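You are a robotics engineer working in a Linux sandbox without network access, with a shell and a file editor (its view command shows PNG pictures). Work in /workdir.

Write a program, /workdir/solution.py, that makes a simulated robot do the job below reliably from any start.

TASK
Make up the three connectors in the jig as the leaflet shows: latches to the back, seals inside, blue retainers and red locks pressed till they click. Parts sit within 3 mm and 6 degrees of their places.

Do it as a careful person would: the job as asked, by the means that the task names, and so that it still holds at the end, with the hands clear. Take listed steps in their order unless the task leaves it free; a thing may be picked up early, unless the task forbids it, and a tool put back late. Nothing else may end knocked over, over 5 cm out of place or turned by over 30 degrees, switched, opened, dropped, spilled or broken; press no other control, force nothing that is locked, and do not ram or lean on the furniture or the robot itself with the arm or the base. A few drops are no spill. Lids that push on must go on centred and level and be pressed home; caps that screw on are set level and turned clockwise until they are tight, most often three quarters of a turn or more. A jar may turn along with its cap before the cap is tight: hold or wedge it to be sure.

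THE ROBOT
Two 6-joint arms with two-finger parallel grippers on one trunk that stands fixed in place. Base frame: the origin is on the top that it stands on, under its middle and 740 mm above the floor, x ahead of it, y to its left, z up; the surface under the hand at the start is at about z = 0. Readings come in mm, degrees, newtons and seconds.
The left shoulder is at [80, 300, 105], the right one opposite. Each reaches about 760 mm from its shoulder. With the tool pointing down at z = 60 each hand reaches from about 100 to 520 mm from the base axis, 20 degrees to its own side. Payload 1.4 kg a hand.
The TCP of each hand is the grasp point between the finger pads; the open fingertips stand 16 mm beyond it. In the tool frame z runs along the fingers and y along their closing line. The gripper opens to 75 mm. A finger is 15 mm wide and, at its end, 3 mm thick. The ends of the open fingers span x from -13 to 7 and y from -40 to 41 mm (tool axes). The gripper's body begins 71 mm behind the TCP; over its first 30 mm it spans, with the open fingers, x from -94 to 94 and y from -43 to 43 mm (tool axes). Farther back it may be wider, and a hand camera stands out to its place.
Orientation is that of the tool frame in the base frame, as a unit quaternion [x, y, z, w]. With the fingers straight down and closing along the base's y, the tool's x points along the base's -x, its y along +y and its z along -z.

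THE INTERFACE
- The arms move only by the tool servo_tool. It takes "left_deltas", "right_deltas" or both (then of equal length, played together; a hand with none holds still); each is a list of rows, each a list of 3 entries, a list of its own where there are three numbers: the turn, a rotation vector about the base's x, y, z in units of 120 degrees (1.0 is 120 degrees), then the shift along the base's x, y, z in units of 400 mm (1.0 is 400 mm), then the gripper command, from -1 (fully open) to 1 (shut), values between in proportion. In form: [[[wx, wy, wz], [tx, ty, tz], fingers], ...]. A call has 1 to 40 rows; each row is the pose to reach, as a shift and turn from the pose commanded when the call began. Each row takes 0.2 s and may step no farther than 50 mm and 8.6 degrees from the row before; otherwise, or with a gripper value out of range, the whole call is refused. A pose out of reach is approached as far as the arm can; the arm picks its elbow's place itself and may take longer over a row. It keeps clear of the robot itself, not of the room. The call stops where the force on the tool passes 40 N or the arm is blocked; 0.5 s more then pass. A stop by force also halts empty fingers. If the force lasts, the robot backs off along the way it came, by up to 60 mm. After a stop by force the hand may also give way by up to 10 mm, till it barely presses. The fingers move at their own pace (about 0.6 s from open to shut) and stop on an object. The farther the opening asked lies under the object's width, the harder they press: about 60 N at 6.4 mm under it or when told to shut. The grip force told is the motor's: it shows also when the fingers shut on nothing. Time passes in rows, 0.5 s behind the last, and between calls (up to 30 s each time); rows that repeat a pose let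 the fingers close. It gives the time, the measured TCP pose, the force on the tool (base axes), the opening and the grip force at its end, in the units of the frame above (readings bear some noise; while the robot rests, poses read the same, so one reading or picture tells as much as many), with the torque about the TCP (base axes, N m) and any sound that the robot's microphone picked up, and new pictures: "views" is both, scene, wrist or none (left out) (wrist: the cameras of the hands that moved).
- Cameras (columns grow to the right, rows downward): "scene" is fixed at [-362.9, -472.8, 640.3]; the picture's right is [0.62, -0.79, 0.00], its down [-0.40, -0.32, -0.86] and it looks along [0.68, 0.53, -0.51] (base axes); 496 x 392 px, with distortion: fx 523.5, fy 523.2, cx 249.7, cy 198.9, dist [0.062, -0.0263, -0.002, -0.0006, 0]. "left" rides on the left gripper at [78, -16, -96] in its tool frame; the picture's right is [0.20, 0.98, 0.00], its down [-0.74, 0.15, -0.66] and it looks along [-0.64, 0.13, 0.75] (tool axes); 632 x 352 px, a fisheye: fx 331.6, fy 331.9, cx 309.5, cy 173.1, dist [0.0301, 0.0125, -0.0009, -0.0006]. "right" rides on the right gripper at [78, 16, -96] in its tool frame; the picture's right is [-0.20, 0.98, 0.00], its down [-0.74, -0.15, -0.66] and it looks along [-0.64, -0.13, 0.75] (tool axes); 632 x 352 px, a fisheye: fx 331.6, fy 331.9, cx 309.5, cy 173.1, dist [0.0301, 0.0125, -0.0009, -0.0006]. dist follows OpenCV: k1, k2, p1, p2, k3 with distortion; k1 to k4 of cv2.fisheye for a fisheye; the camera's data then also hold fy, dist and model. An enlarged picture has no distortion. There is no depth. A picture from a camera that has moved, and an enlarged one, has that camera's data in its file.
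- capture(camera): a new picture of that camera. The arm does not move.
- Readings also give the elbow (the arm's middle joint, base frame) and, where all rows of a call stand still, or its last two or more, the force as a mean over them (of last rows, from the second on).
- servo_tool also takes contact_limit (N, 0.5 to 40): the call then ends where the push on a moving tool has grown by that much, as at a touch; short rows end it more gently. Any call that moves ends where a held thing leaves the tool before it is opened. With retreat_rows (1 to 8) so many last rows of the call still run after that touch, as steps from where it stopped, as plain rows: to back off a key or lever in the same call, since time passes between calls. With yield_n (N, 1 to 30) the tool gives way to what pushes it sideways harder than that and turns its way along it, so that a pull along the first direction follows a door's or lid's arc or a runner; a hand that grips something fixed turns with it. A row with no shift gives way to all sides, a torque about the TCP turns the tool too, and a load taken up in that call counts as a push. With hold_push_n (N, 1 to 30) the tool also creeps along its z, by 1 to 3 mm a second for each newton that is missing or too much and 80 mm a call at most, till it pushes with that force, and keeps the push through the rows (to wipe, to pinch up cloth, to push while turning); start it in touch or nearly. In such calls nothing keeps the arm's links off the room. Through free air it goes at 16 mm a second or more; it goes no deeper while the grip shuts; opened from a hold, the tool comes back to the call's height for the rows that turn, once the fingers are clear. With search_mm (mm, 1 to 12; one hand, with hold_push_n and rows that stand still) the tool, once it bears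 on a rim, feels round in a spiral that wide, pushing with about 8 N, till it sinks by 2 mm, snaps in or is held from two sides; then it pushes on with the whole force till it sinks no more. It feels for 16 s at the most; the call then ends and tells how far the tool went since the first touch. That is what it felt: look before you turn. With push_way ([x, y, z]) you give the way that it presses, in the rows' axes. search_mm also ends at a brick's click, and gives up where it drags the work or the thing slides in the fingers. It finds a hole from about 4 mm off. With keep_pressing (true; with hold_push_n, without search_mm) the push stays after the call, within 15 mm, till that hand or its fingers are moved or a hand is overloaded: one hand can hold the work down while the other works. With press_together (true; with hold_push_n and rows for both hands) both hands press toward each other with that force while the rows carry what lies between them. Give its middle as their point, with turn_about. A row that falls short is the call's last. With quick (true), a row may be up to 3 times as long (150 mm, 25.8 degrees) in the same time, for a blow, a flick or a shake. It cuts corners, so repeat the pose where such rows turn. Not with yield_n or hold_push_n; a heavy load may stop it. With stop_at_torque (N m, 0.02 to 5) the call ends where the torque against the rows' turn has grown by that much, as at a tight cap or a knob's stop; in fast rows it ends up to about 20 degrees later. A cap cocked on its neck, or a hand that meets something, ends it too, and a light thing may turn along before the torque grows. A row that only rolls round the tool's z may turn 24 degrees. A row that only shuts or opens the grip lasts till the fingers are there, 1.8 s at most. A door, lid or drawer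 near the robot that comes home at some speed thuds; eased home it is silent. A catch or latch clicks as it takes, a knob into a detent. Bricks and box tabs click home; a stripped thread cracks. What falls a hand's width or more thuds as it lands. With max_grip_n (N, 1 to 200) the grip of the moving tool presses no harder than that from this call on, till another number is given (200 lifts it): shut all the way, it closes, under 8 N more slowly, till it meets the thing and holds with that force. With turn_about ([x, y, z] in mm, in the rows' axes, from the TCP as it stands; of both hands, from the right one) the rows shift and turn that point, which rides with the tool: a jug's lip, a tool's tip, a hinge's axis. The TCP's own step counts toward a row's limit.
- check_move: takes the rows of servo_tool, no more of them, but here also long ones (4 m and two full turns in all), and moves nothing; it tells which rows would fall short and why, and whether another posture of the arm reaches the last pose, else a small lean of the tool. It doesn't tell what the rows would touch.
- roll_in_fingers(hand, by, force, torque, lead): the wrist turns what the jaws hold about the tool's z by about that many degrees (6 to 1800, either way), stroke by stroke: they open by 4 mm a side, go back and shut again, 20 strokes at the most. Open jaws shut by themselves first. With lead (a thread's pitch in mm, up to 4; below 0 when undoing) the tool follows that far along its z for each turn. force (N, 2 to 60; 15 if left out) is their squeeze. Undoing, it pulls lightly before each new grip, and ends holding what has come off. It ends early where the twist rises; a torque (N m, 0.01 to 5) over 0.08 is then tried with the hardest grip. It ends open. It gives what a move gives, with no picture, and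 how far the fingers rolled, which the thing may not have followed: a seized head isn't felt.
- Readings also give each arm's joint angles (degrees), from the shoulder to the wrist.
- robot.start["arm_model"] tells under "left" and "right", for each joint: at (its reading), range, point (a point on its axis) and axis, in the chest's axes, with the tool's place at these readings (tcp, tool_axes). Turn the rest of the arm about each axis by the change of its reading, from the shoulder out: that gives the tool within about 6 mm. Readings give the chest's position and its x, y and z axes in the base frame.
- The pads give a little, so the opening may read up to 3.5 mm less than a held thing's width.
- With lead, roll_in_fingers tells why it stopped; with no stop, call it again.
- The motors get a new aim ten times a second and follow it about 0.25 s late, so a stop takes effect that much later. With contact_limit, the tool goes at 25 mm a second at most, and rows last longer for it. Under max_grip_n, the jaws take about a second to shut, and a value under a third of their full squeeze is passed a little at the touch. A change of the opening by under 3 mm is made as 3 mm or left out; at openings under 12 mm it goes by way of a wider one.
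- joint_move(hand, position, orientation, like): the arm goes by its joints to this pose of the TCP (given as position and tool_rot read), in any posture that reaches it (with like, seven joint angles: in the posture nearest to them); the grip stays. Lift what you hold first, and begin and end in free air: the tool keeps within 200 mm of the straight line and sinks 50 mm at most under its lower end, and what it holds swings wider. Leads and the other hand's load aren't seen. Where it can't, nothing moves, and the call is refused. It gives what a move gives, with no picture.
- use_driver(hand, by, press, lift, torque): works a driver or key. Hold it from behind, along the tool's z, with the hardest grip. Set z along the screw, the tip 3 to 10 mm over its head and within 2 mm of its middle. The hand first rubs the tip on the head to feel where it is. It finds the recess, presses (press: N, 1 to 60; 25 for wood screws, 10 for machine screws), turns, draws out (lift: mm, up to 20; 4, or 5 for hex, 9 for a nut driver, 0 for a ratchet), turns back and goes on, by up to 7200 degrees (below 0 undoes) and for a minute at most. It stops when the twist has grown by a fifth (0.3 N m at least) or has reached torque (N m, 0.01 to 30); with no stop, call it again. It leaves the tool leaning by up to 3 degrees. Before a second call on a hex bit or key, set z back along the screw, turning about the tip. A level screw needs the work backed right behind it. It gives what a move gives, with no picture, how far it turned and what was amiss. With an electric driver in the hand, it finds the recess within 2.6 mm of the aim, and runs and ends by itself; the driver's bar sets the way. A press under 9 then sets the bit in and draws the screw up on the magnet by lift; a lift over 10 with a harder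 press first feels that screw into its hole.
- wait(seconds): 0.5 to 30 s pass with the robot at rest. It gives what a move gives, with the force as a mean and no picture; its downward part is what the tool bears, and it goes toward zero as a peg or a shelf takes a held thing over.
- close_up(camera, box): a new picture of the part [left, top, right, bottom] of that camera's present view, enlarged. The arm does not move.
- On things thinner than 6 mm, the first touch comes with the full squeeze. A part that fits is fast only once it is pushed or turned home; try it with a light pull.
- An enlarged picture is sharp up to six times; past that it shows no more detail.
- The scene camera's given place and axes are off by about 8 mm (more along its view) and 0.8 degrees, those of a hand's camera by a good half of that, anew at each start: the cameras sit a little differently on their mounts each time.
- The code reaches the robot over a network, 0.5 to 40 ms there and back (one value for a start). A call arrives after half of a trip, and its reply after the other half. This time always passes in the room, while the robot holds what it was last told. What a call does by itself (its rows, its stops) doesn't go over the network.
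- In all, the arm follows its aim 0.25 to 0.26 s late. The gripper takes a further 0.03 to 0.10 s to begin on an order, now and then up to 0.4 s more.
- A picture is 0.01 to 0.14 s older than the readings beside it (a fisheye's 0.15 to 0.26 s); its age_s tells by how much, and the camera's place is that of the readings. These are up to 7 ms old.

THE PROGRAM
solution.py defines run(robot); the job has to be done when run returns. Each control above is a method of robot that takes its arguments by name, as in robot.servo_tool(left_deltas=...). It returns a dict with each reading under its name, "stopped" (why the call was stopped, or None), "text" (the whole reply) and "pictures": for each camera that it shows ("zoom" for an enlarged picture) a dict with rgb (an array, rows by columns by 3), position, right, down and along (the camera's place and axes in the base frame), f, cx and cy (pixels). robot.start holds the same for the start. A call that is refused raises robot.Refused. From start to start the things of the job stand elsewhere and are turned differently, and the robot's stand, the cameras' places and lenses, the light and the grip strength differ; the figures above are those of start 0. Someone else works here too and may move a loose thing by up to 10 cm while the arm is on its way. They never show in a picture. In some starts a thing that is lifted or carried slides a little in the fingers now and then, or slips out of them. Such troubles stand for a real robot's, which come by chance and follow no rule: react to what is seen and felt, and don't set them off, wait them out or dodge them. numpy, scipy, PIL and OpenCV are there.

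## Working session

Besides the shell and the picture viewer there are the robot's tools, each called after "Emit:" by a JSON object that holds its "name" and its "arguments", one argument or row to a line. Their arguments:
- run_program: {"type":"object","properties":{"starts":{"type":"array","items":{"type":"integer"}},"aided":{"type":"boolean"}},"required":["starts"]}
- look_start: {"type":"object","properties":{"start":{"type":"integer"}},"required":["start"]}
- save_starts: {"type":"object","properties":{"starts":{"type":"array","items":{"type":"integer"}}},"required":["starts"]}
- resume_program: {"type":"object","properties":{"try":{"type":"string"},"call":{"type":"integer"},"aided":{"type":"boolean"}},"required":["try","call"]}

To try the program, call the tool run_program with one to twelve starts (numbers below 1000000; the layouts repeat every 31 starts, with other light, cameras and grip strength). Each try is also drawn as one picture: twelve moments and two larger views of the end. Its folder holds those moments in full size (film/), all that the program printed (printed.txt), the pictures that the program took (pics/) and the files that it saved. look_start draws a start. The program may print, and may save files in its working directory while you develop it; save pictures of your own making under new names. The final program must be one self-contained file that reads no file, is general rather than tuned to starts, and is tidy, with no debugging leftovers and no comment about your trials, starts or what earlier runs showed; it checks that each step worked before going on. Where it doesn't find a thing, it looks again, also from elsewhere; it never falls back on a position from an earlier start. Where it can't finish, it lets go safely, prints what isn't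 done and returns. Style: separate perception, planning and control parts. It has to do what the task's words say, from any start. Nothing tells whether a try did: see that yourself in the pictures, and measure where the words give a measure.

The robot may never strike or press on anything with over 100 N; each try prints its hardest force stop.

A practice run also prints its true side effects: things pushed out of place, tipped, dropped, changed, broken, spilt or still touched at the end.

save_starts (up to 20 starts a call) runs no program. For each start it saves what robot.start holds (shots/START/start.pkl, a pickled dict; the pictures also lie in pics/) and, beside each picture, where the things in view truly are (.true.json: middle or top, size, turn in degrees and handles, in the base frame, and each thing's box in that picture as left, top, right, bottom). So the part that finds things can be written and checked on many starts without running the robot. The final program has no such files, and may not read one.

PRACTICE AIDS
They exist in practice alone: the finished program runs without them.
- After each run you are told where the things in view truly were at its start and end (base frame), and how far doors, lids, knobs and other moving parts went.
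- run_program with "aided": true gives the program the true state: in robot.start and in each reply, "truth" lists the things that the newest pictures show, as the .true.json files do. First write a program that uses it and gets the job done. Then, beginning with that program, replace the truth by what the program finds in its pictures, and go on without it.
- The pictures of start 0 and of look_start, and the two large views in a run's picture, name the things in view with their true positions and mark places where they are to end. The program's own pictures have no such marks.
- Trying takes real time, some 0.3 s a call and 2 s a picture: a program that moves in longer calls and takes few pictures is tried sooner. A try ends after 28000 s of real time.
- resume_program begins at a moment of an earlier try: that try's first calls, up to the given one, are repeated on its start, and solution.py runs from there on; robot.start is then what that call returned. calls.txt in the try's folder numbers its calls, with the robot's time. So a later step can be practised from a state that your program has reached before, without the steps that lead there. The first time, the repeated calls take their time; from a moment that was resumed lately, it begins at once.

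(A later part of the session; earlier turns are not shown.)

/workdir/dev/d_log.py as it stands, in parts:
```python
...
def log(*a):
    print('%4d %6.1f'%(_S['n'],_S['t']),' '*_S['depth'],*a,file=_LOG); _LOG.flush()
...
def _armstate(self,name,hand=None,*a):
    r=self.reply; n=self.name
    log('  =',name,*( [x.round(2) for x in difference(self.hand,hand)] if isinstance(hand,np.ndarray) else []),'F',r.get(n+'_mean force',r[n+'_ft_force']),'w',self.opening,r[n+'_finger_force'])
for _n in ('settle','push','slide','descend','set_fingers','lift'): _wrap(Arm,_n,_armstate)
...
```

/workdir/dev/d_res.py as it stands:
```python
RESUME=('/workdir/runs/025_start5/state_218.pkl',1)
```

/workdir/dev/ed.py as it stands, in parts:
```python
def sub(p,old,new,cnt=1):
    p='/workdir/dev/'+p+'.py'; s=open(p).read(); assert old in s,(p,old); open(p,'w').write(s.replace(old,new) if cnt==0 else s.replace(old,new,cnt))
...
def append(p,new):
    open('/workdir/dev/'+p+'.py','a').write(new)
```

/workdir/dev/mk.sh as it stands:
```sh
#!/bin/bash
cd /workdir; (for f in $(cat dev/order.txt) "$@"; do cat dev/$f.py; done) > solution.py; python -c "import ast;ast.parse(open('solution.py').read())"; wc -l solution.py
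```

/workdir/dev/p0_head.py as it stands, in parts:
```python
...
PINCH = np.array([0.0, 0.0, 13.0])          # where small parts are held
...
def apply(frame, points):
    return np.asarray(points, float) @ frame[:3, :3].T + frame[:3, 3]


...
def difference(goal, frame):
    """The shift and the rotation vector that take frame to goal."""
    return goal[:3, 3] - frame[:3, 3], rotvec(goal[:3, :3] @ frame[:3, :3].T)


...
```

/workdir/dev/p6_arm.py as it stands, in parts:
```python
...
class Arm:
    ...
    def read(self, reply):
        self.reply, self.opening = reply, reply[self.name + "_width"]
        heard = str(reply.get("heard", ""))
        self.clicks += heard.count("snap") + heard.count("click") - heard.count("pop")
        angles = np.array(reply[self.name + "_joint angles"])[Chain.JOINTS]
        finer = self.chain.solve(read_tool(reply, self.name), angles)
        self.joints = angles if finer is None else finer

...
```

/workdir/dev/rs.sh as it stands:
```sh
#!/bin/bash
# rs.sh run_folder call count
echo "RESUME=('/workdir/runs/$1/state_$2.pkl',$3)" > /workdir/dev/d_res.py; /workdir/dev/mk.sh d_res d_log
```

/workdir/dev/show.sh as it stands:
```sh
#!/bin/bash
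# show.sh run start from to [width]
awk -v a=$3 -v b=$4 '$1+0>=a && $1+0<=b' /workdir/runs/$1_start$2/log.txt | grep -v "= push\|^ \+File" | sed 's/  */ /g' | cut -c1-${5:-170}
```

```bash
cd /workdir; dev/show.sh 028 11 400 640 190 | grep -v "> survey\|> choose\|< choose\|> recover\|> clear_hand\|< come_over\|set_fingers\|< locate"
```

```text
 400 499.8 = descend [ 0.7 -0.44 2.22] [ 0.08 -0.05 -0.16] F [3.5, -0.6, 4.7] w 0.0 0.2
 400 499.8 > press left <[291.9 120.8 79.2] yaw179.4 z[ 0. 0. -1.]> [ 1.3 0. 16. ] 34
 401 500.9 # press 6 [ 1.25 -0.52 1.42]
 402 502.1 # press 10 [ 1.82 -0.42 0.74]
 403 503.2 ! servo_tool None ['heard: snap'] ['heard']
 403 503.2 # press 14 [ 2.53 -0.29 -0.17]
 405 506.9 = lift F [0.5, 0.4, -2.2] w 0.0 0.0
 406 508.7 > gap_to_seat left (lock, 2)
 406 508.7 > measure_gap left (lock, 2)
 407 508.7 ov109 track capped2 Fit(0.90/218 <[272.8 121. 13.2] yaw-90.6 z[0. 0. 1.]>)
 407 508.7 # gap 0.95 45.24
 407 508.7 < measure_gap -0.48
 407 508.7 < gap_to_seat -0.48
 407 508.7 truth ([293.0, 120.0, 50.0], 90.0, 0) ([282.0, 120.0, 31.0], -90.0, 0)
 407 508.7 STATE 407
 407 508.7 > install (seal, 1)
 407 508.7 > fetch (seal, 1)
 409 508.7 # plan (left, <[211.4 200.4 16.8] yaw-177.0 z[ 0.64 0.04 -0.77]>, 43.30, <[172.3 97.1 0.3] yaw3.4 z[-0. -0. 1.]>) None
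 409 508.7 > pick left (seal, 1)
 409 508.7 > come_over left (seal, 1) <[211.4 200.4 16.8] yaw-177.0 z[ 0.64 0.04 -0.77]> 43.30
 413 513.4 ov110 track seal1 Fit(0.97/72 <[222.4 202. -0.9] yaw93.2 z[-0. -0. 1.]>)
 413 513.4 # TROUBLE there is less room at the medium seal than it seemed
 414 515.4 = lift F [-1.5, 1.6, -4.1] w 43.2 0.1
 415 517.0 > fetch (seal, 1)
 419 517.0 # plan None (left, [[ 0.17 0.98 0. ]
 419 517.0 > drag left (seal, 1) [[ 0.17 0.98 0. ]
 419 517.0 > come_over left (seal, 1) <[222.1 200.5 25.2] yaw80.0 z[ 0. 0. -1.]> 30
 423 530.7 ov111 track seal1 Fit(1.00/108 <[219.9 202.4 -0.3] yaw93.4 z[0.01 0. 1. ]>)
 425 536.9 = settle [ 0.39 -0.23 -0.46] [0.1 0.18 0.03] F [1.1, -0.2, 1.8] w 0.7 0.1
 426 538.4 = descend [ 0.09 -0.09 1.07] [0.1 0.18 0.03] F [0.2, 0.7, 2.4] w 0.7 0.0
 434 548.8 = lift F [4.1, -2.5, -1.6] w 0.7 0.0
 435 550.6 > fetch (seal, 1)
 437 550.6 # plan (left, <[207.5 157.7 20.9] yaw-176.6 z[-0.01 -0. -1. ]>, 43.30, None) None
 437 550.6 > pick left (seal, 1)
 437 550.6 > come_over left (seal, 1) <[207.5 157.7 20.9] yaw-176.6 z[-0.01 -0. -1. ]> 43.30
 441 557.0 ov112 track seal1 Fit(0.23/96 <[219.9 169.9 1.3] yaw92.1 z[ 0.01 -0.01 1. ]>)
 441 557.0 ov113 track seal1 Fit(0.23/96 <[219.2 168.7 6.1] yaw91.7 z[ 0.02 -0.06 1. ]>)
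 441 557.0 # TROUBLE the medium seal is no longer where it was
 442 559.2 = lift F [-0.3, -1.5, -1.7] w 43.6 0.1
 443 560.8 > fetch (seal, 1)
 445 560.8 ov114 identify seal1 Fit(0.99/96 <[219.8 200.6 -1.2] yaw92.6 z[0.01 0. 1. ]>)
 449 560.8 # plan None (left, [[-0.17 0.98 0. ]
 449 560.8 > drag left (seal, 1) [[-0.17 0.98 0. ]
 449 560.8 > come_over left (seal, 1) <[220.2 199.2 24.9] yaw100.0 z[ 0. 0. -1.]> 30
 453 574.2 ov115 track seal1 Fit(1.00/114 <[218.8 198.9 -0.5] yaw92.4 z[0.01 0. 1. ]>)
 455 580.3 = settle [ 0.77 0.02 -0.24] [ 0.2 -0.13 -0. ] F [0.2, 0.8, 2.4] w 0.0 17.5
 456 581.9 = descend [ 0.06 -0.34 0.99] [ 0.2 -0.12 -0. ] F [1.9, -0.2, 4.3] w 0.0 17.6
 463 591.1 = lift F [0.6, 0.5, -3.6] w 0.0 17.8
 464 592.7 > fetch (seal, 1)
 477 592.7 # plan (left, <[212.6 156.4 20.7] yaw-177.6 z[-0.01 -0. -1. ]>, 43.30, None) None
 477 592.7 > pick left (seal, 1)
 477 592.7 > come_over left (seal, 1) <[212.6 156.4 20.7] yaw-177.6 z[-0.01 -0. -1. ]> 43.30
 481 599.3 ov116 track seal1 Fit(0.21/98 <[220. 168.5 0.7] yaw91.6 z[0.01 0. 1. ]>)
 481 599.3 ov117 track seal1 Fit(0.19/101 <[220.4 167.6 4.5] yaw91.2 z[ 0. -0.04 1. ]>)
 481 599.3 # TROUBLE the medium seal is no longer where it was
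 482 601.5 = lift F [-1.1, 0.7, -4.6] w 42.8 0.0
 483 603.0 > fetch (seal, 1)
 485 603.0 ov118 identify seal1 Fit(0.99/101 <[218.5 198.6 -1. ] yaw92.5 z[0.01 0. 1. ]>)
 487 603.0 # plan (left, <[212.2 198.4 17.1] yaw-177.5 z[ 0.64 0.03 -0.77]>, 43.30, <[172.3 97.1 0.3] yaw2.5 z[ 0. -0. 1.]>) None
 487 603.0 > pick left (seal, 1)
 487 603.0 > come_over left (seal, 1) <[212.2 198.4 17.1] yaw-177.5 z[ 0.64 0.03 -0.77]> 43.30
 491 608.1 ov119 track seal1 Fit(0.97/95 <[220.8 197.7 -1. ] yaw92.3 z[ 0.01 -0. 1. ]>)
 491 608.1 # TROUBLE there is less room at the medium seal than it seemed
 492 610.1 = lift F [0.3, 0.4, -3.1] w 42.8 0.1
 493 611.6 > fetch (seal, 1)
 497 611.6 # plan None (left, [[-0.16 0.98 0.06]
 497 611.6 > drag left (seal, 1) [[-0.16 0.98 0.06]
 497 611.6 > come_over left (seal, 1) <[221.1 196.6 26.5] yaw100.0 z[ 0.06 -0.34 -0.94]> 30
 501 624.6 ov120 track seal1 Fit(0.99/113 <[218.4 196.8 -0.4] yaw92.5 z[0.01 0.01 1. ]>)
 504 633.0 = settle [ 0.3 -0.14 -0.45] [0.24 0.11 0.18] F [-0.7, 3.4, 0.3] w 0.4 0.1
 505 634.5 = descend [ 0.44 -0.07 0.99] [0.24 0.11 0.18] F [0.1, 0.6, 3.1] w 0.4 0.1
 512 643.6 = lift F [0.5, 0.2, -2.5] w 0.4 0.0
 513 645.4 > fetch (seal, 1)
 545 645.4 # plan (left, <[206. 162.6 18.1] yaw92.5 z[-0.01 -0.01 -1. ]>, 23.20, <[172.3 97.1 0. ] yaw92.5 z[0. 0. 1.]>) None
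 545 645.4 > pick left (seal, 1)
 545 645.4 > come_over left (seal, 1) <[206. 162.6 18.1] yaw92.5 z[-0.01 -0.01 -1. ]> 23.20
 549 651.3 ov121 track seal1 Fit(0.16/116 <[218.4 173.4 -0.3] yaw90.9 z[0.01 0. 1. ]>)
 549 651.3 ov122 track seal1 Fit(0.22/116 <[218.5 175.3 -0.2] yaw91.8 z[-0. -0.04 1. ]>)
 549 651.3 # TROUBLE the medium seal is no longer where it was
 550 653.4 = lift F [0.7, 1.1, -2.8] w 22.7 0.1
 551 655.0 > fetch (seal, 1)
 553 655.0 ov123 identify seal1 Fit(0.99/100 <[217.7 197. -0.6] yaw92.7 z[0.01 0. 1. ]>)
 556 655.0 # plan (left, <[213.3 196.8 18.1] yaw-177.3 z[ 0.54 0.02 -0.84]>, 37.30, <[172.3 97.1 0.1] yaw2.7 z[ 0. -0. 1.]>) None
 556 655.0 > pick left (seal, 1)
 556 655.0 > come_over left (seal, 1) <[213.3 196.8 18.1] yaw-177.3 z[ 0.54 0.02 -0.84]> 37.30
 560 662.1 ov124 track seal1 Fit(0.98/96 <[219.5 198.3 -1.2] yaw93.0 z[ 0.01 -0.01 1. ]>)
 560 662.1 # TROUBLE there is less room at the medium seal than it seemed
 561 664.1 = lift F [0.0, 0.2, -2.7] w 37.8 0.1
 562 665.7 > fetch (seal, 1)
 566 665.7 # plan None (left, [[ 0.5 0.87 0. ]
 566 665.7 > drag left (seal, 1) [[ 0.5 0.87 0. ]
 566 665.7 > come_over left (seal, 1) <[218.8 197. 24.9] yaw60.0 z[ 0. 0. -1.]> 30
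 571 681.1 ov125 track seal1 Fit(0.93/114 <[217.8 196.2 -0.6] yaw92.5 z[0.01 0. 1. ]>)
 573 687.3 = settle [ 0.68 0.47 -0.76] [-0.15 -0.03 0.1 ] F [0.9, 1.0, 3.8] w 0.0 0.1
 574 688.8 = descend [0.56 0.2 0.98] [-0.15 -0.02 0.01] F [1.3, 0.9, 3.7] w 0.0 0.0
 581 698.4 = lift F [-0.1, 0.4, -3.1] w 0.0 0.1
 582 700.1 > fetch (seal, 1)
 607 700.1 # plan (left, <[208.6 156.4 18.6] yaw-177.5 z[ 0.33 0.01 -0.94]>, 43.30, <[172.3 97.1 0. ] yaw92.5 z[0. 0. 1.]>) None
 607 700.1 > pick left (seal, 1)
 607 700.1 > come_over left (seal, 1) <[208.6 156.4 18.6] yaw-177.5 z[ 0.33 0.01 -0.94]> 43.30
 612 708.9 ov126 track seal1 Fit(0.22/76 <[222.4 165.4 1.1] yaw92.5 z[0.01 0.01 1. ]>)
 612 708.9 ov127 track seal1 Fit(0.26/94 <[219. 164.1 4.8] yaw91.3 z[-0.03 -0.03 1. ]>)
 612 708.9 # TROUBLE the medium seal is no longer where it was
 613 711.1 = lift F [-0.7, 0.5, -2.9] w 43.6 0.1
 614 712.5 > fetch (seal, 1)
 616 712.5 ov128 identify seal1 Fit(0.98/80 <[218.9 195.3 -0.6] yaw93.1 z[0. 0. 1.]>)
 617 712.5 # plan (left, <[212.5 195. 17.4] yaw-176.8 z[ 0.64 0.03 -0.77]>, 37.30, <[172.3 97.1 0.3] yaw3.1 z[ 0. -0. 1.]>) None
 617 712.5 > pick left (seal, 1)
 617 712.5 > come_over left (seal, 1) <[212.5 195. 17.4] yaw-176.8 z[ 0.64 0.03 -0.77]> 37.30
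 621 716.8 ov129 track seal1 Fit(0.97/96 <[219.8 194.7 -1.2] yaw92.9 z[ 0.01 -0. 1. ]>)
 622 719.4 = settle [ 0.61 -0.05 -0.79] [-0.17 0.22 0.14] F [-0.1, 1.0, 2.8] w 37.8 0.0
 623 721.0 = descend [-0.33 0.88 4.18] [0.07 0.34 0.11] F [-2.9, 2.5, 10.5] w 37.4 0.1
 624 721.0 ov130 track seal1 Fit(0.92/121 <[217.9 193.8 -0.8] yaw93.2 z[ 0.01 -0.01 1. ]>)
 625 722.8 = lift F [1.5, 1.0, -2.4] w 37.8 0.1
 626 725.2 = settle [ 0.43 0.17 -0.92] [-0.13 0.29 0.22] F [-0.3, 0.4, 2.2] w 37.8 0.1
 627 726.7 = descend [ 0.44 -0.54 2.3 ] [-0.13 0.3 0.22] F [-1.7, 0.2, 7.7] w 37.8 0.0
 628 726.7 ov131 track seal1 Fit(0.92/114 <[218.3 194.6 -0.5] yaw93.0 z[ 0.01 -0. 1. ]>)
 630 731.7 = lift F [1.7, 1.2, -3.9] w 28.1 10.6
 631 731.7 ov132 track seal1 Fit(0.96/93 <[ 6.5 -0.1 17.8] yaw89.8 z[-0.65 0. -0.76]>)
 631 731.7 < in_hand <[ 6.5 -0.1 17.8] yaw89.8 z[-0.65 0. -0.76]> ([218.0, 193.0, 45.0], 94.0, 1) hand z [ 0.63 0.04 -0.78]
 631 731.7 < pick <[ 6.5 -0.1 17.8] yaw89.8 z[-0.65 0. -0.76]>
 631 731.7 truth ([218.0, 193.0, 45.0], 94.0, 1) ([282.0, 205.0, 31.0], -90.0, 0)
 631 731.7 > set_down left (seal, 1) <[ 6.5 -0.1 17.8] yaw89.8 z[-0.65 0. -0.76]> <[172.3 97.1 0.3] yaw3.1 z[ 0. -0. 1.]>
 631 731.7 > carry left (seal, 1) <[ 6.5 -0.1 17.8] yaw89.8 z[-0.65 0. -0.76]> (<[172.3 97.1 0.3] yaw3.1 z[ 0. -0. 1.]>) 42.00
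 634 740.3 < carry 0
 635 740.3 ov133 track seal1 Fit(0.94/93 <[ 6.1 0.1 18.1] yaw89.7 z[-0.64 0. -0.77]>)
 635 740.3 < in_hand <[ 6.1 0.1 18.1] yaw89.7 z[-0.64 0. -0.77]> ([175.0, 98.0, 48.0], 4.0, 1) hand z [ 0.04 -0.65 -0.76]
 636 743.6 = slide [ 2.21 -0.91 0.94] [-0.36 -0.34 -0.36] F [-0.8, -0.1, 4.4] w 28.1 9.6
 636 743.6 > let_go left
 638 747.5 = lift F [-0.9, -2.2, -3.3] w 40.0 0.1
 638 747.5 > fetch (seal, 1)
 638 747.5 # plan (left, <[174.6 95.6 21.2] yaw93.1 z[-0. 0. -1.]>, 43.30, None) None
 638 747.5 > pick left (seal, 1)
 638 747.5 > come_over left (seal, 1) <[174.6 95.6 21.2] yaw93.1 z[-0. 0. -1.]> 43.30
```

```bash
cd /workdir; dev/show.sh 028 11 960 1075 190 | grep -v "> survey\|> choose\|< choose\|> recover\|> clear_hand\|< come_over\|< locate\|> come_over\|> fetch"
```

```text
 960 1138.6 # press 10 [ 1.25 -0.13 0.91]
 961 1139.7 ! servo_tool None ['heard: snap'] ['heard']
 961 1139.7 # press 14 [ 1.62 -0.34 -0.27]
 963 1143.2 = lift F [0.5, 1.0, -2.5] w 0.0 43.7
 964 1144.8 = set_fingers F [1.13, 0.45, -1.6] w 50.0 0.0
 964 1144.8 > gap_to_seat left (lock, 1)
 964 1144.8 > measure_gap left (lock, 1)
 965 1144.8 ov210 track capped1 Fit(0.95/165 <[273.7 206. 13.1] yaw-90.7 z[0. 0. 1.]>)
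 965 1144.8 # gap 0.96 44.16
 965 1144.8 < measure_gap -0.64
 965 1144.8 < gap_to_seat -0.64
 965 1144.8 truth ([293.0, 205.0, 50.0], 91.0, 0) ([282.0, 205.0, 31.0], -90.0, 0)
 965 1144.8 STATE 965
 965 1144.8 > install (lock, 0)
 965 1144.8 # plan (left, <[325.9 167.1 18. ] yaw-128.6 z[ 0.01 0. -1. ]>, 21.42, <[360.4 352.1 4.2] yaw-158.6 z[-0.37 0.93 0. ]>) None
 965 1144.8 > pick left (lock, 0)
 966 1147.3 = set_fingers F [2.22, 0.38, -0.87] w 20.9 0.1
 969 1150.5 ov211 track lock0 Fit(0.98/70 <[316. 153.2 2.5] yaw141.3 z[0.63 0.78 0. ]>)
 969 1150.5 # TROUBLE there is less room at the small lock than it seemed
 970 1152.5 = lift F [-0.6, -0.1, -2.3] w 20.9 0.1
 971 1154.0 = set_fingers F [0.3, -0.93, -2.16] w 50.0 0.0
 971 1154.0 # plan (left, <[350.7 154.4 17.5] yaw-128.7 z[ 0.11 0.14 -0.98]>, 74.00, <[360.4 352.1 4.2] yaw-158.7 z[-0.36 0.93 0. ]>) None
 971 1154.0 > pick left (lock, 0)
 972 1156.9 = set_fingers F [-1.53, -0.11, -2.44] w 74.2 0.0
 975 1159.0 ov212 track lock0 Fit(0.98/68 <[315.2 151.9 3.6] yaw141.2 z[ 0.63 0.78 -0.01]>)
 977 1164.1 = settle [0.66 0.47 0.08] [-0.33 -0.05 0.13] F [0.7, 0.6, 2.4] w 74.2 0.0
 978 1165.7 = descend [ 0.02 0.86 -0.01] [-0.32 -0.05 0.03] F [0.7, 1.3, 2.5] w 74.2 0.1
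 979 1165.7 ov213 track lock0 Fit(0.98/83 <[315.6 150.8 4.4] yaw141.6 z[ 0.62 0.78 -0.03]>)
 980 1170.0 = set_fingers F [-1.21, 1.61, 1.86] w 50.4 11.0
 981 1171.6 = set_fingers F [-1.6, 1.68, 1.3] w 74.2 0.0
 981 1171.6 # TROUBLE the fingers did not close on the small lock
 982 1173.4 = lift F [0.7, 1.4, -3.8] w 74.2 0.0
 983 1174.9 = set_fingers F [0.23, 0.74, -2.37] w 50.4 0.0
 983 1174.9 # plan (left, <[327.4 165.3 18.9] yaw51.7 z[-0.13 -0.15 -0.98]>, 21.42, <[360.4 352.1 4.2] yaw-158.4 z[-0.37 0.93 -0. ]>) (left, [[-1. 0. 0.]
 983 1174.9 > drag left (lock, 0) [[-1. 0. 0.]
 984 1180.3 = set_fingers F [1.16, 0.34, -2.08] w 30.2 0.0
 987 1183.2 ov214 track lock0 Fit(0.19/69 <[318.8 137.9 4.9] yaw134.8 z[ 0.71 0.7 -0.03]>)
 987 1183.2 ov215 track lock0 Fit(0.20/69 <[318.4 138. 6.2] yaw135.0 z[ 0.71 0.71 -0.05]>)
 987 1183.2 # TROUBLE the small lock is no longer where it was
 988 1185.3 = lift F [-1.0, -0.6, -2.8] w 30.2 0.0
 989 1186.9 = set_fingers F [0.52, -1.04, -2.17] w 50.4 0.1
 991 1186.9 ov216 identify lock0 Fit(0.99/50 <[334.6 130.4 4.4] yaw-173.2 z[-0.12 0.99 0. ]>)
 991 1186.9 # plan (left, <[332.1 144.1 19.5] yaw-173.2 z[ 0.34 0.04 -0.94]>, 35.40, <[357. 351.3 4.2] yaw-173.2 z[-0.12 0.99 0. ]>) None
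 991 1186.9 > pick left (lock, 0)
 992 1189.2 = set_fingers F [1.15, -1.1, -1.7] w 35.3 0.0
 995 1191.2 ov217 track lock0 Fit(0.89/20 <[335.7 129. 4.3] yaw-173.5 z[-0.11 0.99 0. ]>)
 996 1193.8 = settle [0.3 1.02 0.11] [-0.12 0.02 0. ] F [0.4, 1.0, 2.1] w 35.3 0.1
 997 1195.3 = descend [0.14 1.09 0.07] [-0.12 0.02 0. ] F [1.0, 0.6, 2.5] w 35.3 0.0
 998 1195.3 ov218 track lock0 Fit(0.00/0 <[327.2 133.5 2. ] yaw-179.5 z[-0.01 1. 0. ]>)
 998 1195.3 ov219 track lock0 Fit(0.00/0 <[327.2 133.5 2. ] yaw-179.5 z[-0.01 1. 0. ]>)
 998 1195.3 # TROUBLE the small lock is no longer where it was
 999 1197.3 = lift F [-0.2, 0.9, -2.8] w 35.3 0.1
1000 1198.8 = set_fingers F [0.17, 0.47, -2.58] w 50.4 0.1
1015 1210.8 ov220 identify lock0 Fit(1.00/59 <[334. 130.5 3.6] yaw-172.9 z[-0.12 0.99 0.01]>)
1015 1210.8 # plan (left, <[331.5 144. 18.8] yaw-173.2 z[ 0.34 0.05 -0.94]>, 35.40, <[357. 351.3 4.2] yaw-172.9 z[-0.12 0.99 0. ]>) None
1015 1210.8 > pick left (lock, 0)
1016 1213.2 = set_fingers F [-0.67, -0.93, -1.71] w 35.3 0.0
1019 1218.2 ov221 track lock0 Fit(0.87/21 <[336.4 130.7 3. ] yaw-172.7 z[-0.13 0.99 0.01]>)
1019 1218.2 ov222 track lock0 Fit(0.89/19 <[332.8 129.3 6.5] yaw-172.8 z[-0.13 0.99 0.01]>)
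1020 1220.9 = settle [0.68 0.97 0.62] [-0.2 -0.18 0.11] F [0.6, 0.4, 2.7] w 35.3 0.0
1021 1222.4 = descend [0.61 0.73 0.03] [-0.1 -0.05 0.13] F [2.4, 0.2, 3.2] w 35.3 0.1
1022 1222.4 ov223 track lock0 Fit(0.00/0 <[337.4 129.9 10.1] yaw-178.8 z[-0.02 1. 0.01]>)
1022 1222.4 ov224 track lock0 Fit(0.00/0 <[337.4 129.9 10.1] yaw-178.8 z[-0.02 1. 0.01]>)
1022 1222.4 # TROUBLE the small lock is no longer where it was
1023 1224.4 = lift F [0.5, 1.3, -2.2] w 35.3 0.1
1024 1225.9 = set_fingers F [0.93, 0.21, -2.02] w 50.4 0.2
1039 1239.1 ov225 identify lock0 Fit(1.00/59 <[333.6 130.4 3.8] yaw-173.3 z[-0.12 0.99 0.01]>)
1039 1239.1 # plan (left, <[331.2 144. 19.1] yaw-173.6 z[ 0.34 0.05 -0.94]>, 41.40, <[356.9 351.3 4.2] yaw-173.3 z[-0.12 0.99 0. ]>) (left, [[-0.17 -0.98 0. ]
1039 1239.1 > drag left (lock, 0) [[-0.17 -0.98 0. ]
1040 1244.8 = set_fingers F [0.29, -2.14, -0.16] w 30.2 0.1
1044 1252.5 ov226 track lock0 Fit(0.98/46 <[335.3 131.6 2.7] yaw-173.6 z[-0.11 0.99 0.01]>)
1045 1256.2 = set_fingers F [-0.52, -0.39, 1.63] w 0.0 20.4
1047 1261.1 = settle [ 0.02 0.83 -0.14] [ 0.24 -0.1 0.01] F [1.2, 0.6, 1.4] w 0.0 19.8
1048 1262.7 = descend [ 0.2 -0.19 2.11] [ 0.24 -0.1 0.1 ] F [2.4, 0.6, 3.6] w 0.0 19.9
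1060 1279.3 = lift F [-0.1, 0.3, -2.2] w 0.0 20.1
1061 1281.1 = set_fingers F [-2.26, 0.8, -2.49] w 49.7 0.0
1061 1281.1 # plan (left, <[338.7 214.5 17.1] yaw96.4 z[-0.01 0. -1. ]>, 27.42, <[356.8 351.3 4.2] yaw-173.6 z[-0.11 0.99 0. ]>) None
1061 1281.1 > pick left (lock, 0)
1062 1283.5 = set_fingers F [0.53, 0.03, -1.62] w 27.7 0.0
1066 1291.5 ov227 track lock0 Fit(0.99/71 <[339. 189.4 3.6] yaw-174.9 z[-0.09 1. 0.01]>)
1067 1294.1 = settle [0.43 0.79 0.55] [-0.37 -0.16 0.25] F [0.3, 1.0, 1.9] w 27.7 0.2
1068 1295.6 = descend [1.07 0.36 0.5 ] [-0.29 -0.23 0.09] F [0.6, 0.5, 2.2] w 27.7 0.0
1069 1295.6 ov228 track lock0 Fit(0.85/85 <[338.8 188.4 3.4] yaw-174.9 z[-0.09 1. 0.01]>)
1070 1298.8 = set_fingers F [1.74, 0.21, 2.1] w 13.7 15.8
1071 1301.5 = lift F [-0.4, 0.5, -2.3] w 13.7 10.0
1072 1301.5 ov229 track lock0 Fit(0.97/36 <[-21.5 0.3 14.7] yaw-89.8 z[ 1. 0. -0.]>)
1072 1301.5 < in_hand <[-21.5 0.3 14.7] yaw-89.8 z[ 1. 0. -0.]> ([338.0, 204.0, 43.0], -174.0, 90) hand z [-0. 0.01 -1. ]
1072 1301.5 < pick <[-21.5 0.3 14.7] yaw-89.8 z[ 1. 0. -0.]>
1072 1301.5 truth ([338.0, 204.0, 43.0], -174.0, 90) ([282.0, 280.0, 31.0], -90.0, 0)
1072 1301.5 > set_down left (lock, 0) <[-21.5 0.3 14.7] yaw-89.8 z[ 1. 0. -0.]> <[356.8 351.3 4.2] yaw-173.6 z[-0.11 0.99 0. ]>
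1072 1301.5 > carry left (lock, 0) <[-21.5 0.3 14.7] yaw-89.8 z[ 1. 0. -0.]> (<[356.8 351.3 4.2] yaw-173.6 z[-0.11 0.99 0. ]>) 42.00
1074 1304.3 < carry 0
1075 1304.3 ov230 track lock0 Fit(0.97/36 <[-21.6 0.3 14.7] yaw-90.0 z[ 1. 0. -0.]>)
1075 1304.3 < in_hand <[-21.6 0.3 14.7] yaw-90.0 z[ 1. 0. -0.]> ([355.0, 365.0, 47.0], -173.0, 91) hand z [-0.01 -0. -1. ]
```

```bash
cd /workdir; dev/show.sh 028 5 452 492 190 | grep -v "> survey\|> choose\|< choose\|> recover\|> clear_hand\|< come_over\|< locate\|> come_over\|> fetch\|track seal"; echo; dev/show.sh 028 5 835 925 230 | grep -v "> survey\|> choose\|< choose\|< come_over\|< locate\|> come_over\|> fetch"
```

```text
 453 600.8 = settle [-0.47 -0.03 0.17] [-0.12 -0.21 0.19] F [0.0, 0.7, 1.6] w 18.3 13.1
 454 600.8 < in_hand <[ 0.3 0. 19.1] yaw90.8 z[ 0.01 0.02 -1. ]> ([273.0, 230.0, 62.0], -90.0, 1) hand z [-0.01 0.02 -1. ]
 454 600.8 ov126 track housing0 Fit(0.92/79 <[274.5 229.4 11.8] yaw-90.2 z[-0. -0. 1.]>)
 455 603.3 = settle [0.09 0.33 0.49] [-0.12 -0.26 0.09] F [1.2, 0.0, 2.6] w 18.3 13.5
 456 603.3 < in_hand <[ 0.3 -0. 19.2] yaw90.9 z[ 0.01 0.03 -1. ]> ([274.0, 230.0, 61.0], -89.0, 1) hand z [-0.01 0.02 -1. ]
 456 603.3 ov128 track housing0 Fit(0.91/81 <[274.6 229.3 11.4] yaw-90.2 z[-0. -0. 1.]>)
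 457 605.1 = descend [0.36 0.3 2.01] [0.17 0.08 0.01] F [0.7, 0.4, 3.1] w 18.3 13.6
 459 607.8 = lift F [0.1, 0.9, -3.4] w 18.3 13.2
 460 607.8 < in_hand <[ 0.3 -0.1 19.2] yaw91.0 z[ 0.01 0.03 -1. ]> ([274.0, 230.0, 67.0], -90.0, 1) hand z [-0.03 0.03 -1. ]
 460 607.8 ov130 track housing0 Fit(0.89/87 <[273.4 229.6 12.4] yaw-90.4 z[ 0. -0. 1.]>)
 461 610.4 = settle [-0.14 0.42 -0.45] [ 0.02 0.28 -0.15] F [-0.2, 0.3, 1.5] w 18.3 14.0
 462 610.4 < in_hand <[ 0.3 -0.1 19.1] yaw91.1 z[ 0.01 0.03 -1. ]> ([273.0, 230.0, 61.0], -90.0, 1) hand z [-0.02 0.03 -1. ]
 462 610.4 ov132 track housing0 Fit(0.89/85 <[274.5 229.4 12.2] yaw-90.3 z[-0. -0. 1.]>)
 466 620.0 = settle [-0.46 -0.91 0.01] [ 0.07 -0.18 0.1 ] F [0.0, -0.4, 1.5] w 18.3 13.0
 467 620.0 < in_hand <[ 0.4 -0.1 19. ] yaw91.2 z[ 0.01 0.03 -1. ]> ([274.0, 229.0, 61.0], -89.0, 1) hand z [-0.01 0.03 -1. ]
 467 620.0 ov134 track housing0 Fit(0.92/89 <[274.5 229.3 12. ] yaw-90.2 z[-0. -0. 1.]>)
 468 622.6 = settle [ 0.11 0.45 -0.51] [0.17 0.14 0.02] F [1.2, 0.9, 2.2] w 18.3 13.1
 469 622.6 < in_hand <[ 0.4 -0.1 19. ] yaw91.2 z[ 0.01 0.03 -1. ]> ([274.0, 230.0, 61.0], -89.0, 2) hand z [-0.02 0.04 -1. ]
 469 622.6 ov136 track housing0 Fit(0.91/91 <[274.5 229.2 11.7] yaw-90.3 z[-0. -0. 1.]>)
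 470 624.4 = descend [ 0.44 -0.02 1.85] [0.03 0.16 0.04] F [2.8, 0.9, 4.8] w 18.3 13.0
 472 627.0 = lift F [0.6, 1.5, -3.0] w 18.3 13.0
 473 627.0 < in_hand <[ 0.4 -0.1 18.9] yaw91.3 z[ 0.01 0.04 -1. ]> ([274.0, 229.0, 67.0], -89.0, 2) hand z [-0.03 0.04 -1. ]
 473 627.0 ov138 track housing0 Fit(0.90/92 <[273.3 229.7 12.3] yaw-90.3 z[ 0. -0. 1.]>)
 474 629.7 = settle [ 0.14 -0.32 0.7 ] [-0.16 -0.13 -0.09] F [-0.2, -0.2, 1.2] w 18.3 13.7
 475 629.7 < in_hand <[ 0.4 -0.2 19. ] yaw91.3 z[ 0.01 0.04 -1. ]> ([273.0, 230.0, 62.0], -89.0, 2) hand z [-0.02 0.04 -1. ]
 475 629.7 ov140 track housing0 Fit(0.92/94 <[274.3 229.3 12.1] yaw-90.2 z[-0. -0. 1.]>)
 476 631.5 = descend [ 0.32 -0.3 1.29] [-0.06 0.03 -0.12] F [0.9, 0.5, 3.1] w 18.3 12.8
 478 634.2 = lift F [-0.8, 0.6, -2.7] w 18.3 13.5
 479 634.2 < in_hand <[ 0.4 -0.2 19. ] yaw91.3 z[ 0.01 0.04 -1. ]> ([276.0, 229.0, 67.0], -89.0, 2) hand z [-0.03 0.04 -1. ]
 479 634.2 ov142 track housing0 Fit(0.89/96 <[273.8 230. 12.2] yaw-90.2 z[ 0. -0.01 1. ]>)
 480 636.8 = settle [ 0.27 -0.08 -0.27] [ 0.05 0.19 -0.09] F [1.0, 0.3, 2.0] w 18.3 13.6
 481 636.8 < in_hand <[ 0.4 -0.2 19. ] yaw91.4 z[ 0.01 0.04 -1. ]> ([274.0, 230.0, 61.0], -89.0, 2) hand z [-0.02 0.04 -1. ]
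 481 636.8 ov144 track housing0 Fit(0.92/94 <[274.2 229.4 12. ] yaw-90.3 z[-0. -0. 1.]>)
 482 638.6 = descend [ 0.62 -0.67 1.2 ] [0.11 0.27 0.18] F [3.9, -1.4, 3.2] w 18.3 13.3
 484 641.3 = lift F [0.2, 0.5, -2.8] w 18.3 13.0
 485 641.3 < in_hand <[ 0.4 -0.2 19. ] yaw91.3 z[ 0.01 0.04 -1. ]> ([275.0, 230.0, 67.0], -89.0, 2) hand z [-0.03 0.04 -1. ]
 485 641.3 ov146 track housing0 Fit(0.89/94 <[273.3 230. 12. ] yaw-90.3 z[ 0. -0.01 1. ]>)
 486 643.9 = settle [ 0.63 -0.08 -0.34] [ 0.2 0.14 -0.16] F [0.3, 0.6, 1.0] w 18.3 13.6
 487 643.9 < in_hand <[ 0.4 -0.2 18.9] yaw91.4 z[ 0.01 0.04 -1. ]> ([274.0, 230.0, 61.0], -89.0, 2) hand z [-0.02 0.05 -1. ]
 487 643.9 ov148 track housing0 Fit(0.92/94 <[274.5 229.2 12.2] yaw-90.2 z[-0. -0. 1.]>)
 488 645.6 = descend [1.29 0.66 1.4 ] [0.23 0.12 0.08] F [1.1, 0.7, 2.0] w 18.3 13.0
 490 648.3 = lift F [0.1, 0.2, -2.8] w 18.3 12.7
 491 648.3 < in_hand <[ 0.4 -0.2 18.9] yaw91.4 z[ 0.01 0.04 -1. ]> ([276.0, 229.0, 67.0], -89.0, 2) hand z [-0.03 0.05 -1. ]
 491 648.3 ov150 track housing0 Fit(0.89/96 <[273.5 229.7 12. ] yaw-90.4 z[ 0. -0.01 1. ]>)
 491 648.3 # TROUBLE the small seal does not go into its seat
 492 650.1 = lift F [1.8, 0.0, -1.9] w 18.3 13.7
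 492 650.1 > set_down left (seal, 0) <[ 0.4 -0.2 18.9] yaw91.4 z[ 0.01 0.04 -1. ]> <[264.5 374.7 0. ] yaw90.0 z[-0. 0. 1.]>
 492 650.1 > carry left (seal, 0) <[ 0.4 -0.2 18.9] yaw91.4 z[ 0.01 0.04 -1. ]> (<[264.5 374.7 0. ] yaw90.0 z[-0. 0. 1.]>) 42.00

 848 1059.7 # plan None (left, [[ 0.16 0.98 0.06]
 848 1059.7 > drag left (lock, 0) [[ 0.16 0.98 0.06]
 849 1067.9 = set_fingers F [1.87, -0.09, -0.31] w 74.3 0.0
 852 1072.2 ov227 track lock0 Fit(0.99/53 <[125.8 239.1 5.3] yaw-93.3 z[-1. 0.06 -0. ]>)
 853 1073.1 ! servo_tool None ["left hand out of reach, approached as far as the arm can: row 1 (row 1: the arm would meet the robot's body; short by 21.0 mm and 3.0 degrees)"] ['left hand out of reach, approached as far as the ar
 853 1073.1 # TROUBLE the left arm was stopped: out of reach
 853 1073.1 > recover
 853 1073.1 > clear_hand left
 854 1074.7 = lift F [0.7, 0.7, -2.7] w 74.3 0.0
 855 1076.2 = set_fingers F [0.34, 0.23, -2.18] w 50.4 0.1
 888 1076.2 # plan None (left, [[-0.14 0.98 -0.1 ]
 888 1076.2 > drag left (lock, 0) [[-0.14 0.98 -0.1 ]
 889 1083.7 = set_fingers F [0.33, 0.17, -2.21] w 74.3 0.1
 893 1086.4 ov228 track lock0 Fit(0.99/39 <[125.5 238.9 6.3] yaw-93.2 z[-1. 0.06 0.01]>)
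 897 1096.0 = settle [1.07 0.88 3.68] [ 0.49 0.4 -0.13] F [4.3, 0.1, 4.8] w 74.1 0.1
 898 1096.7 ! servo_tool None ["left hand out of reach, approached as far as the arm can: row 1 (row 1: the arm would meet the robot's body; short by 4.0 mm and 0.0 degrees)"] ['left hand out of reach, approached as far as the arm
 898 1096.7 # TROUBLE the left arm was stopped: out of reach
 898 1096.7 > recover
 898 1096.7 > clear_hand left
 899 1097.5 ! servo_tool None ["left hand out of reach, approached as far as the arm can: row 1 (row 1: the arm would meet the robot's body; short by 11.0 mm and 2.0 degrees)"] ['left hand out of reach, approached as far as the ar
 899 1097.5 # TROUBLE in recover the left arm was stopped: out of reach
 899 1097.5 > clear_hand left
 900 1098.2 ! servo_tool None ["left hand out of reach, approached as far as the arm can: row 1 (row 1: the arm would meet the robot's body; short by 10.0 mm and 2.0 degrees)"] ['left hand out of reach, approached as far as the ar
 900 1098.2 # TROUBLE in recover the left arm was stopped: out of reach
 900 1098.2 > clear_hand left
 901 1099.0 ! servo_tool None ["left hand out of reach, approached as far as the arm can: row 1 (row 1: the arm would meet the robot's body; short by 10.0 mm and 2.0 degrees)"] ['left hand out of reach, approached as far as the ar
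 901 1099.0 # TROUBLE in recover the left arm was stopped: out of reach
 902 1100.3 = set_fingers F [2.05, 0.32, 1.97] w 60.3 0.0
```

```bash
cd /workdir; dev/show.sh 028 8 735 800 190 | grep -v "> survey\|> choose\|< choose\|> recover\|> clear_hand\|< come_over\|< locate\|> come_over\|> fetch\|track lock"; awk '$1>=770 && $1<=780' runs/028_start8/log.txt | grep push
```

```text
 735 893.1 = descend [-0.41 0.5 1.29] [-0.2 -0.13 0.03] F [-1.6, 1.8, 3.0] w 30.1 0.1
 737 896.4 = set_fingers F [-1.08, 3.0, 2.15] w 15.8 17.1
 738 898.6 = lift F [-0.9, 1.1, -2.6] w 15.8 16.4
 739 898.6 < in_hand <[14.6 0.9 26.5] yaw88.3 z[-0.92 0.01 -0.39]> ([244.0, 295.0, 48.0], -139.0, 90) hand z [ 0.3 -0.36 -0.88]
 739 898.6 < pick <[14.6 0.9 26.5] yaw88.3 z[-0.92 0.01 -0.39]>
 739 898.6 truth ([244.0, 295.0, 48.0], -139.0, 90) ([282.0, 155.0, 31.0], -90.0, 0)
 739 898.6 > turn_lock left (lock, 1) <[14.6 0.9 26.5] yaw88.3 z[-0.92 0.01 -0.39]>
 739 898.6 > carry left (lock, 1) <[14.6 0.9 26.5] yaw88.3 z[-0.92 0.01 -0.39]> (<[313.5 260.3 4.5] yaw92.4 z[0.77 0.01 0.64]>) 24
 742 907.8 < carry 0
 743 910.4 = settle [-1.31 -0.42 -0.77] [0.19 0.23 0.11] F [-4.2, 0.5, -1.1] w 15.8 16.7
 744 911.9 = descend [-0.54 -0.62 1.11] [0.19 0.12 0.11] F [-1.1, -0.3, 2.2] w 15.8 16.5
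 745 913.9 = set_fingers F [-0.21, 0.18, 1.54] w 16.0 7.8
 746 915.0 = slide [ 3.04 -0.81 1.74] [-0.08 -0.58 -0.51] F [5.0, -0.8, 0.9] w 16.0 7.8
 747 916.6 # swing 2.20 66 [ 1.76 3.5 -5.04]
 748 917.5 # swing 2.66 66 [ 1.56 2.5 -5.34]
 749 918.5 # swing 3.21 63 [ 1.29 1.81 -5.8 ]
 750 919.4 # swing 3.43 60 [ 1.08 1.61 -6.06]
 751 920.4 # swing 3.65 49 [ 1.22 1.87 -8.25]
 752 922.0 # swing 2.99 22 [ 1.32 1.54 -10.7 ]
 753 923.8 # swing 0.57 18 [ 1.24 1.8 -7.06]
 754 925.4 # swing 0.68 17 [ 0.49 1.85 -7.1 ]
 755 926.5 # swing 1.12 13 [ 0.61 1.92 -7.5 ]
 756 928.3 # swing 1.23 6 [ 0.29 1.67 -7.25]
 757 930.2 # swing 1.01 1 [ 0.6 1.55 -6.96]
 758 931.6 = slide [-0.61 -0.73 -1.03] [-0.35 0. -0.46] F [-4.1, 1.6, -0.4] w 16.0 5.1
 759 933.5 = set_fingers F [-1.95, -0.27, -0.58] w 15.7 21.3
 760 935.1 = lift F [-0.7, -0.8, -2.8] w 15.7 21.4
 761 935.1 < in_hand <[-10.3 0.7 37.7] yaw88.6 z[ 0.06 0. -1. ]> ([313.0, 258.0, 43.0], 89.0, 6) hand z [ 0.05 -0. -1. ]
 761 935.1 < turn_lock <[-10.3 0.7 37.7] yaw88.6 z[ 0.06 0. -1. ]>
 761 935.1 > insert left (lock, 1) <[-10.3 0.7 37.7] yaw88.6 z[ 0.06 0. -1. ]>
 761 935.1 > carry left (lock, 1) <[-10.3 0.7 37.7] yaw88.6 z[ 0.06 0. -1. ]> (<[291.8 155.3 48.5] yaw-89.8 z[0. 0. 1.]>, <[291.8 155.3 48.5] yaw90.2 z[0. 0. 1.]>) 24
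 763 938.5 < carry 1
 764 938.5 < in_hand <[-10.1 0.6 37.5] yaw88.9 z[ 0.06 -0. -1. ]> ([291.0, 155.0, 91.0], 89.0, 1) hand z [-0.06 -0. -1. ]
 764 938.5 ov213 track capped1 Fit(0.95/180 <[272. 154. 12.5] yaw-89.5 z[0.01 0. 1. ]>)
 766 943.7 = settle [-0.17 0.13 0.29] [ 0.06 0.16 -0.39] F [1.6, 0.2, 2.4] w 15.7 21.0
 767 943.7 < in_hand <[-10.2 0.6 37.5] yaw88.9 z[ 0.06 -0. -1. ]> ([290.0, 154.0, 72.0], 89.0, 0) hand z [-0.07 -0. -1. ]
 767 943.7 ov215 track capped1 Fit(0.97/144 <[272.6 154.3 12.7] yaw-89.5 z[0.01 0. 1. ]>)
 771 954.3 = settle [-0.48 0.36 -0.51] [-0.11 -0.09 0.33] F [-0.9, 1.8, 0.2] w 15.7 21.7
 772 954.3 < in_hand <[-10.1 0.6 37.5] yaw88.8 z[ 0.06 -0. -1. ]> ([291.0, 155.0, 72.0], 90.0, 1) hand z [-0.06 -0. -1. ]
 772 954.3 ov217 track capped1 Fit(0.96/138 <[272.6 154.2 12.5] yaw-89.5 z[ 0.01 -0. 1. ]>)
 773 956.3 = descend [-0.94 0.44 9.8 ] [-0.33 -0.56 0.33] F [3.6, -1.6, 10.9] w 15.7 20.9
 775 959.0 > let_go left
 776 960.6 = set_fingers F [-0.06, 0.82, 1.31] w 27.5 0.0
 777 962.6 = lift F [0.0, -0.3, -2.3] w 27.5 0.0
 777 962.6 > make_fast left (lock, 1)
 777 962.6 > gap_to_seat left (lock, 1)
 777 962.6 > measure_gap left (lock, 1)
 778 962.6 ov218 track capped1 Fit(0.96/175 <[272.5 155. 13.7] yaw-89.5 z[ 0.01 -0. 1. ]>)
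 778 962.6 # gap 0.11 63.36
 781 966.7 > measure_gap left (lock, 1)
 782 966.7 ov219 track capped1 Fit(0.94/195 <[271.4 156.7 13.6] yaw-89.4 z[ 0.02 -0.01 1. ]>)
 782 966.7 # gap 0.10 40.44
 785 971.4 > measure_gap left (lock, 1)
 786 971.4 ov220 track capped1 Fit(0.96/201 <[273.6 154.4 13.1] yaw-89.8 z[-0.01 -0. 1. ]>)
 786 971.4 # gap 0.16 49.92
 786 971.4 < gap_to_seat inf
 786 971.4 truth ([332.0, 128.0, 6.0], -153.0, 79) ([282.0, 155.0, 31.0], -90.0, 0)
 786 971.4 # TROUBLE the medium lock is not in its seat
 787 973.9 = set_fingers F [0.3, -0.04, 0.22] w 49.7 0.1
 789 973.9 ov221 identify lock1 Fit(0.83/59 <[321.3 140.8 6.7] yaw34.6 z[ 0.57 -0.82 0. ]>)
 789 973.9 ov222 identify lock1 Fit(1.00/58 <[324.9 141.6 2.7] yaw-152.0 z[ 0.44 -0.88 0.16]>)
 789 973.9 # plan (left, <[326.9 130. 19.2] yaw-153.7 z[ 0.05 -0.16 -0.99]>, 35.40, <[286.7 387.6 4.2] yaw-152.7 z[ 0.46 -0.89 0. ]>) None
 789 973.9 > pick left (lock, 1)
 790 980.2 = set_fingers F [-0.36, 1.29, -0.78] w 35.6 0.1
 794 986.7 = settle [-0.36 1.15 1.11] [-0.03 0.03 -0.04] F [0.5, 0.7, 2.3] w 35.6 0.1
 795 988.2 = descend [-0.11 0.66 1.4 ] [-0.06 0.14 -0.05] F [0.1, 0.6, 2.2] w 35.6 0.1
 797 990.2 = lift F [0.8, -0.1, -2.5] w 35.6 0.1
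 799 995.1 = settle [-1.08 -0.34 -0.49] [0.1 0.26 0.02] F [0.5, 0.7, 1.5] w 35.6 0.0
 800 996.7 = descend [-0.44 -0.82 1.24] [ 0.15 0.02 -0.07] F [-0.2, 1.1, 3.5] w 35.6 0.0
 774  957.5       = push [-0.84  0.45  9.3 ] [-0.09 -0.57  0.43] F [4.8, -1.2, 14.7] w 15.7 21.5
 775  959.0       = push [-1.33  0.54  0.94] [-0.21 -0.45  0.32] F [0.1, 0.2, 2.2] w 15.7 21.4
```

```bash
cd /workdir; cat dev/ed.py; cat > /tmp/ov.py <<'E'
import re,glob,collections
res=collections.defaultdict(list)
for f in sorted(glob.glob('/workdir/runs/02[4-8]_start*/log.txt')):
    L=open(f).read().split('\n'); kind=None
    for i,l in enumerate(L):
        m=re.search(r'> insert \w+ \((\w+), (\d)\)',l)
        if m: kind=m.group(1); last=None; n=0
        if kind and '= descend' in l:
            n+=1
            last=float(re.search(r'= descend \[\s*(\S+)\s+(\S+)\s+([^\s\]]+)',l).group(3))
            if '= push' in L[i+1]: p=float(re.search(r'= push \[\s*(\S+)\s+(\S+)\s+([^\s\]]+)',L[i+1]).group(3))
            else: p=None
        if kind and '> let_go' in l: res[kind].append((n,last,p if last>0.8 else None)); kind=None
for k,v in res.items(): print(k,len(v),'multi',sum(x[0]>1 for x in v),sorted(round(x[2] if x[2] is not None else x[1],1) for x in v))
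E
python /tmp/ov.py
```

```text
def sub(p,old,new,cnt=1):
    p='/workdir/dev/'+p+'.py'; s=open(p).read(); assert old in s,(p,old); open(p,'w').write(s.replace(old,new) if cnt==0 else s.replace(old,new,cnt))
def between(p,a,b,new):
    p='/workdir/dev/'+p+'.py'; s=open(p).read(); i=s.index(a); j=s.index(b,i) if b else len(s); open(p,'w').write(s[:i]+new+s[j:])
def append(p,new):
    open('/workdir/dev/'+p+'.py','a').write(new)Traceback (most recent call last):
  File "/tmp/ov.py", line 13, in <module>
    if kind and '> let_go' in l: res[kind].append((n,last,p if last>0.8 else None)); kind=None
                                                               ^^^^^^^^
TypeError: '>' not supported between instances of 'NoneType' and 'float'
```

```bash
cd /workdir; sed -i "s/if kind and '> let_go' in l:/if kind and '> let_go' in l and last is not None:/" /tmp/ov.py; python /tmp/ov.py
cd dev; python - <<'E'
from ed import *
sub('d_log',"""*( [x.round(2) for x in difference(self.hand,hand)] if isinstance(hand,np.ndarray) else [])""","""*( [x.round(2) for x in difference(self.hand,hand)] if isinstance(hand,np.ndarray) else []),'P',apply(self.hand,PINCH).round(1)""")
E
cd ..; dev/rs.sh 028_start18 201 1
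```

```text
housing 54 multi 0 [-1.8, -0.8, -0.8, -0.5, -0.5, -0.4, -0.2, -0.2, -0.2, -0.1, -0.1, -0.1, -0.1, -0.1, 0.0, -0.0, -0.0, 0.0, 0.0, -0.0, 0.2, 0.2, 0.2, 0.3, 0.3, 0.3, 0.3, 0.4, 0.4, 0.4, 0.4, 0.4, 0.4, 0.4, 0.5, 0.5, 0.5, 0.5, 0.5, 0.5, 0.6, 0.6, 0.6, 0.6, 0.6, 0.7, 0.7, 0.7, 0.7, 0.7, 0.7, 0.7, 0.8, 0.8]
seal 49 multi 5 [-0.1, -0.0, 0.1, 0.2, 0.2, 0.2, 0.3, 0.3, 0.4, 0.4, 0.4, 0.4, 0.5, 0.5, 0.5, 0.6, 0.6, 0.6, 0.6, 0.6, 0.6, 0.6, 0.6, 0.6, 0.6, 0.7, 0.7, 0.7, 0.7, 0.7, 0.7, 0.7, 0.7, 0.8, 0.8, 0.8, 0.8, 0.8, 0.9, 0.9, 0.9, 0.9, 0.9, 1.0, 1.0, 1.0, 1.1, 1.1, 1.3]
retainer 46 multi 3 [-0.6, -0.2, 0.0, 0.1, 0.2, 0.3, 0.4, 0.5, 0.5, 0.5, 0.6, 0.6, 0.7, 0.7, 0.7, 0.7, 0.8, 0.8, 0.8, 0.9, 0.9, 1.0, 1.0, 1.1, 1.1, 1.1, 1.2, 1.2, 1.2, 1.3, 1.4, 1.4, 1.4, 1.4, 1.5, 1.5, 1.6, 1.6, 1.9, 2.0, 2.1, 2.1, 2.2, 2.3, 2.5, 2.6]
lock 46 multi 0 [-0.9, -0.7, -0.6, -0.5, -0.5, -0.5, -0.5, -0.2, -0.2, -0.2, -0.2, -0.2, -0.1, -0.1, -0.1, -0.1, 0.1, 0.1, 0.1, 0.2, 0.2, 0.2, 0.2, 0.2, 0.2, 0.3, 0.3, 0.3, 0.3, 0.3, 0.4, 0.4, 0.4, 0.4, 0.4, 0.4, 0.5, 0.5, 0.5, 0.5, 0.5, 0.5, 0.6, 0.7, 6.9, 9.3]
2131 solution.py
```

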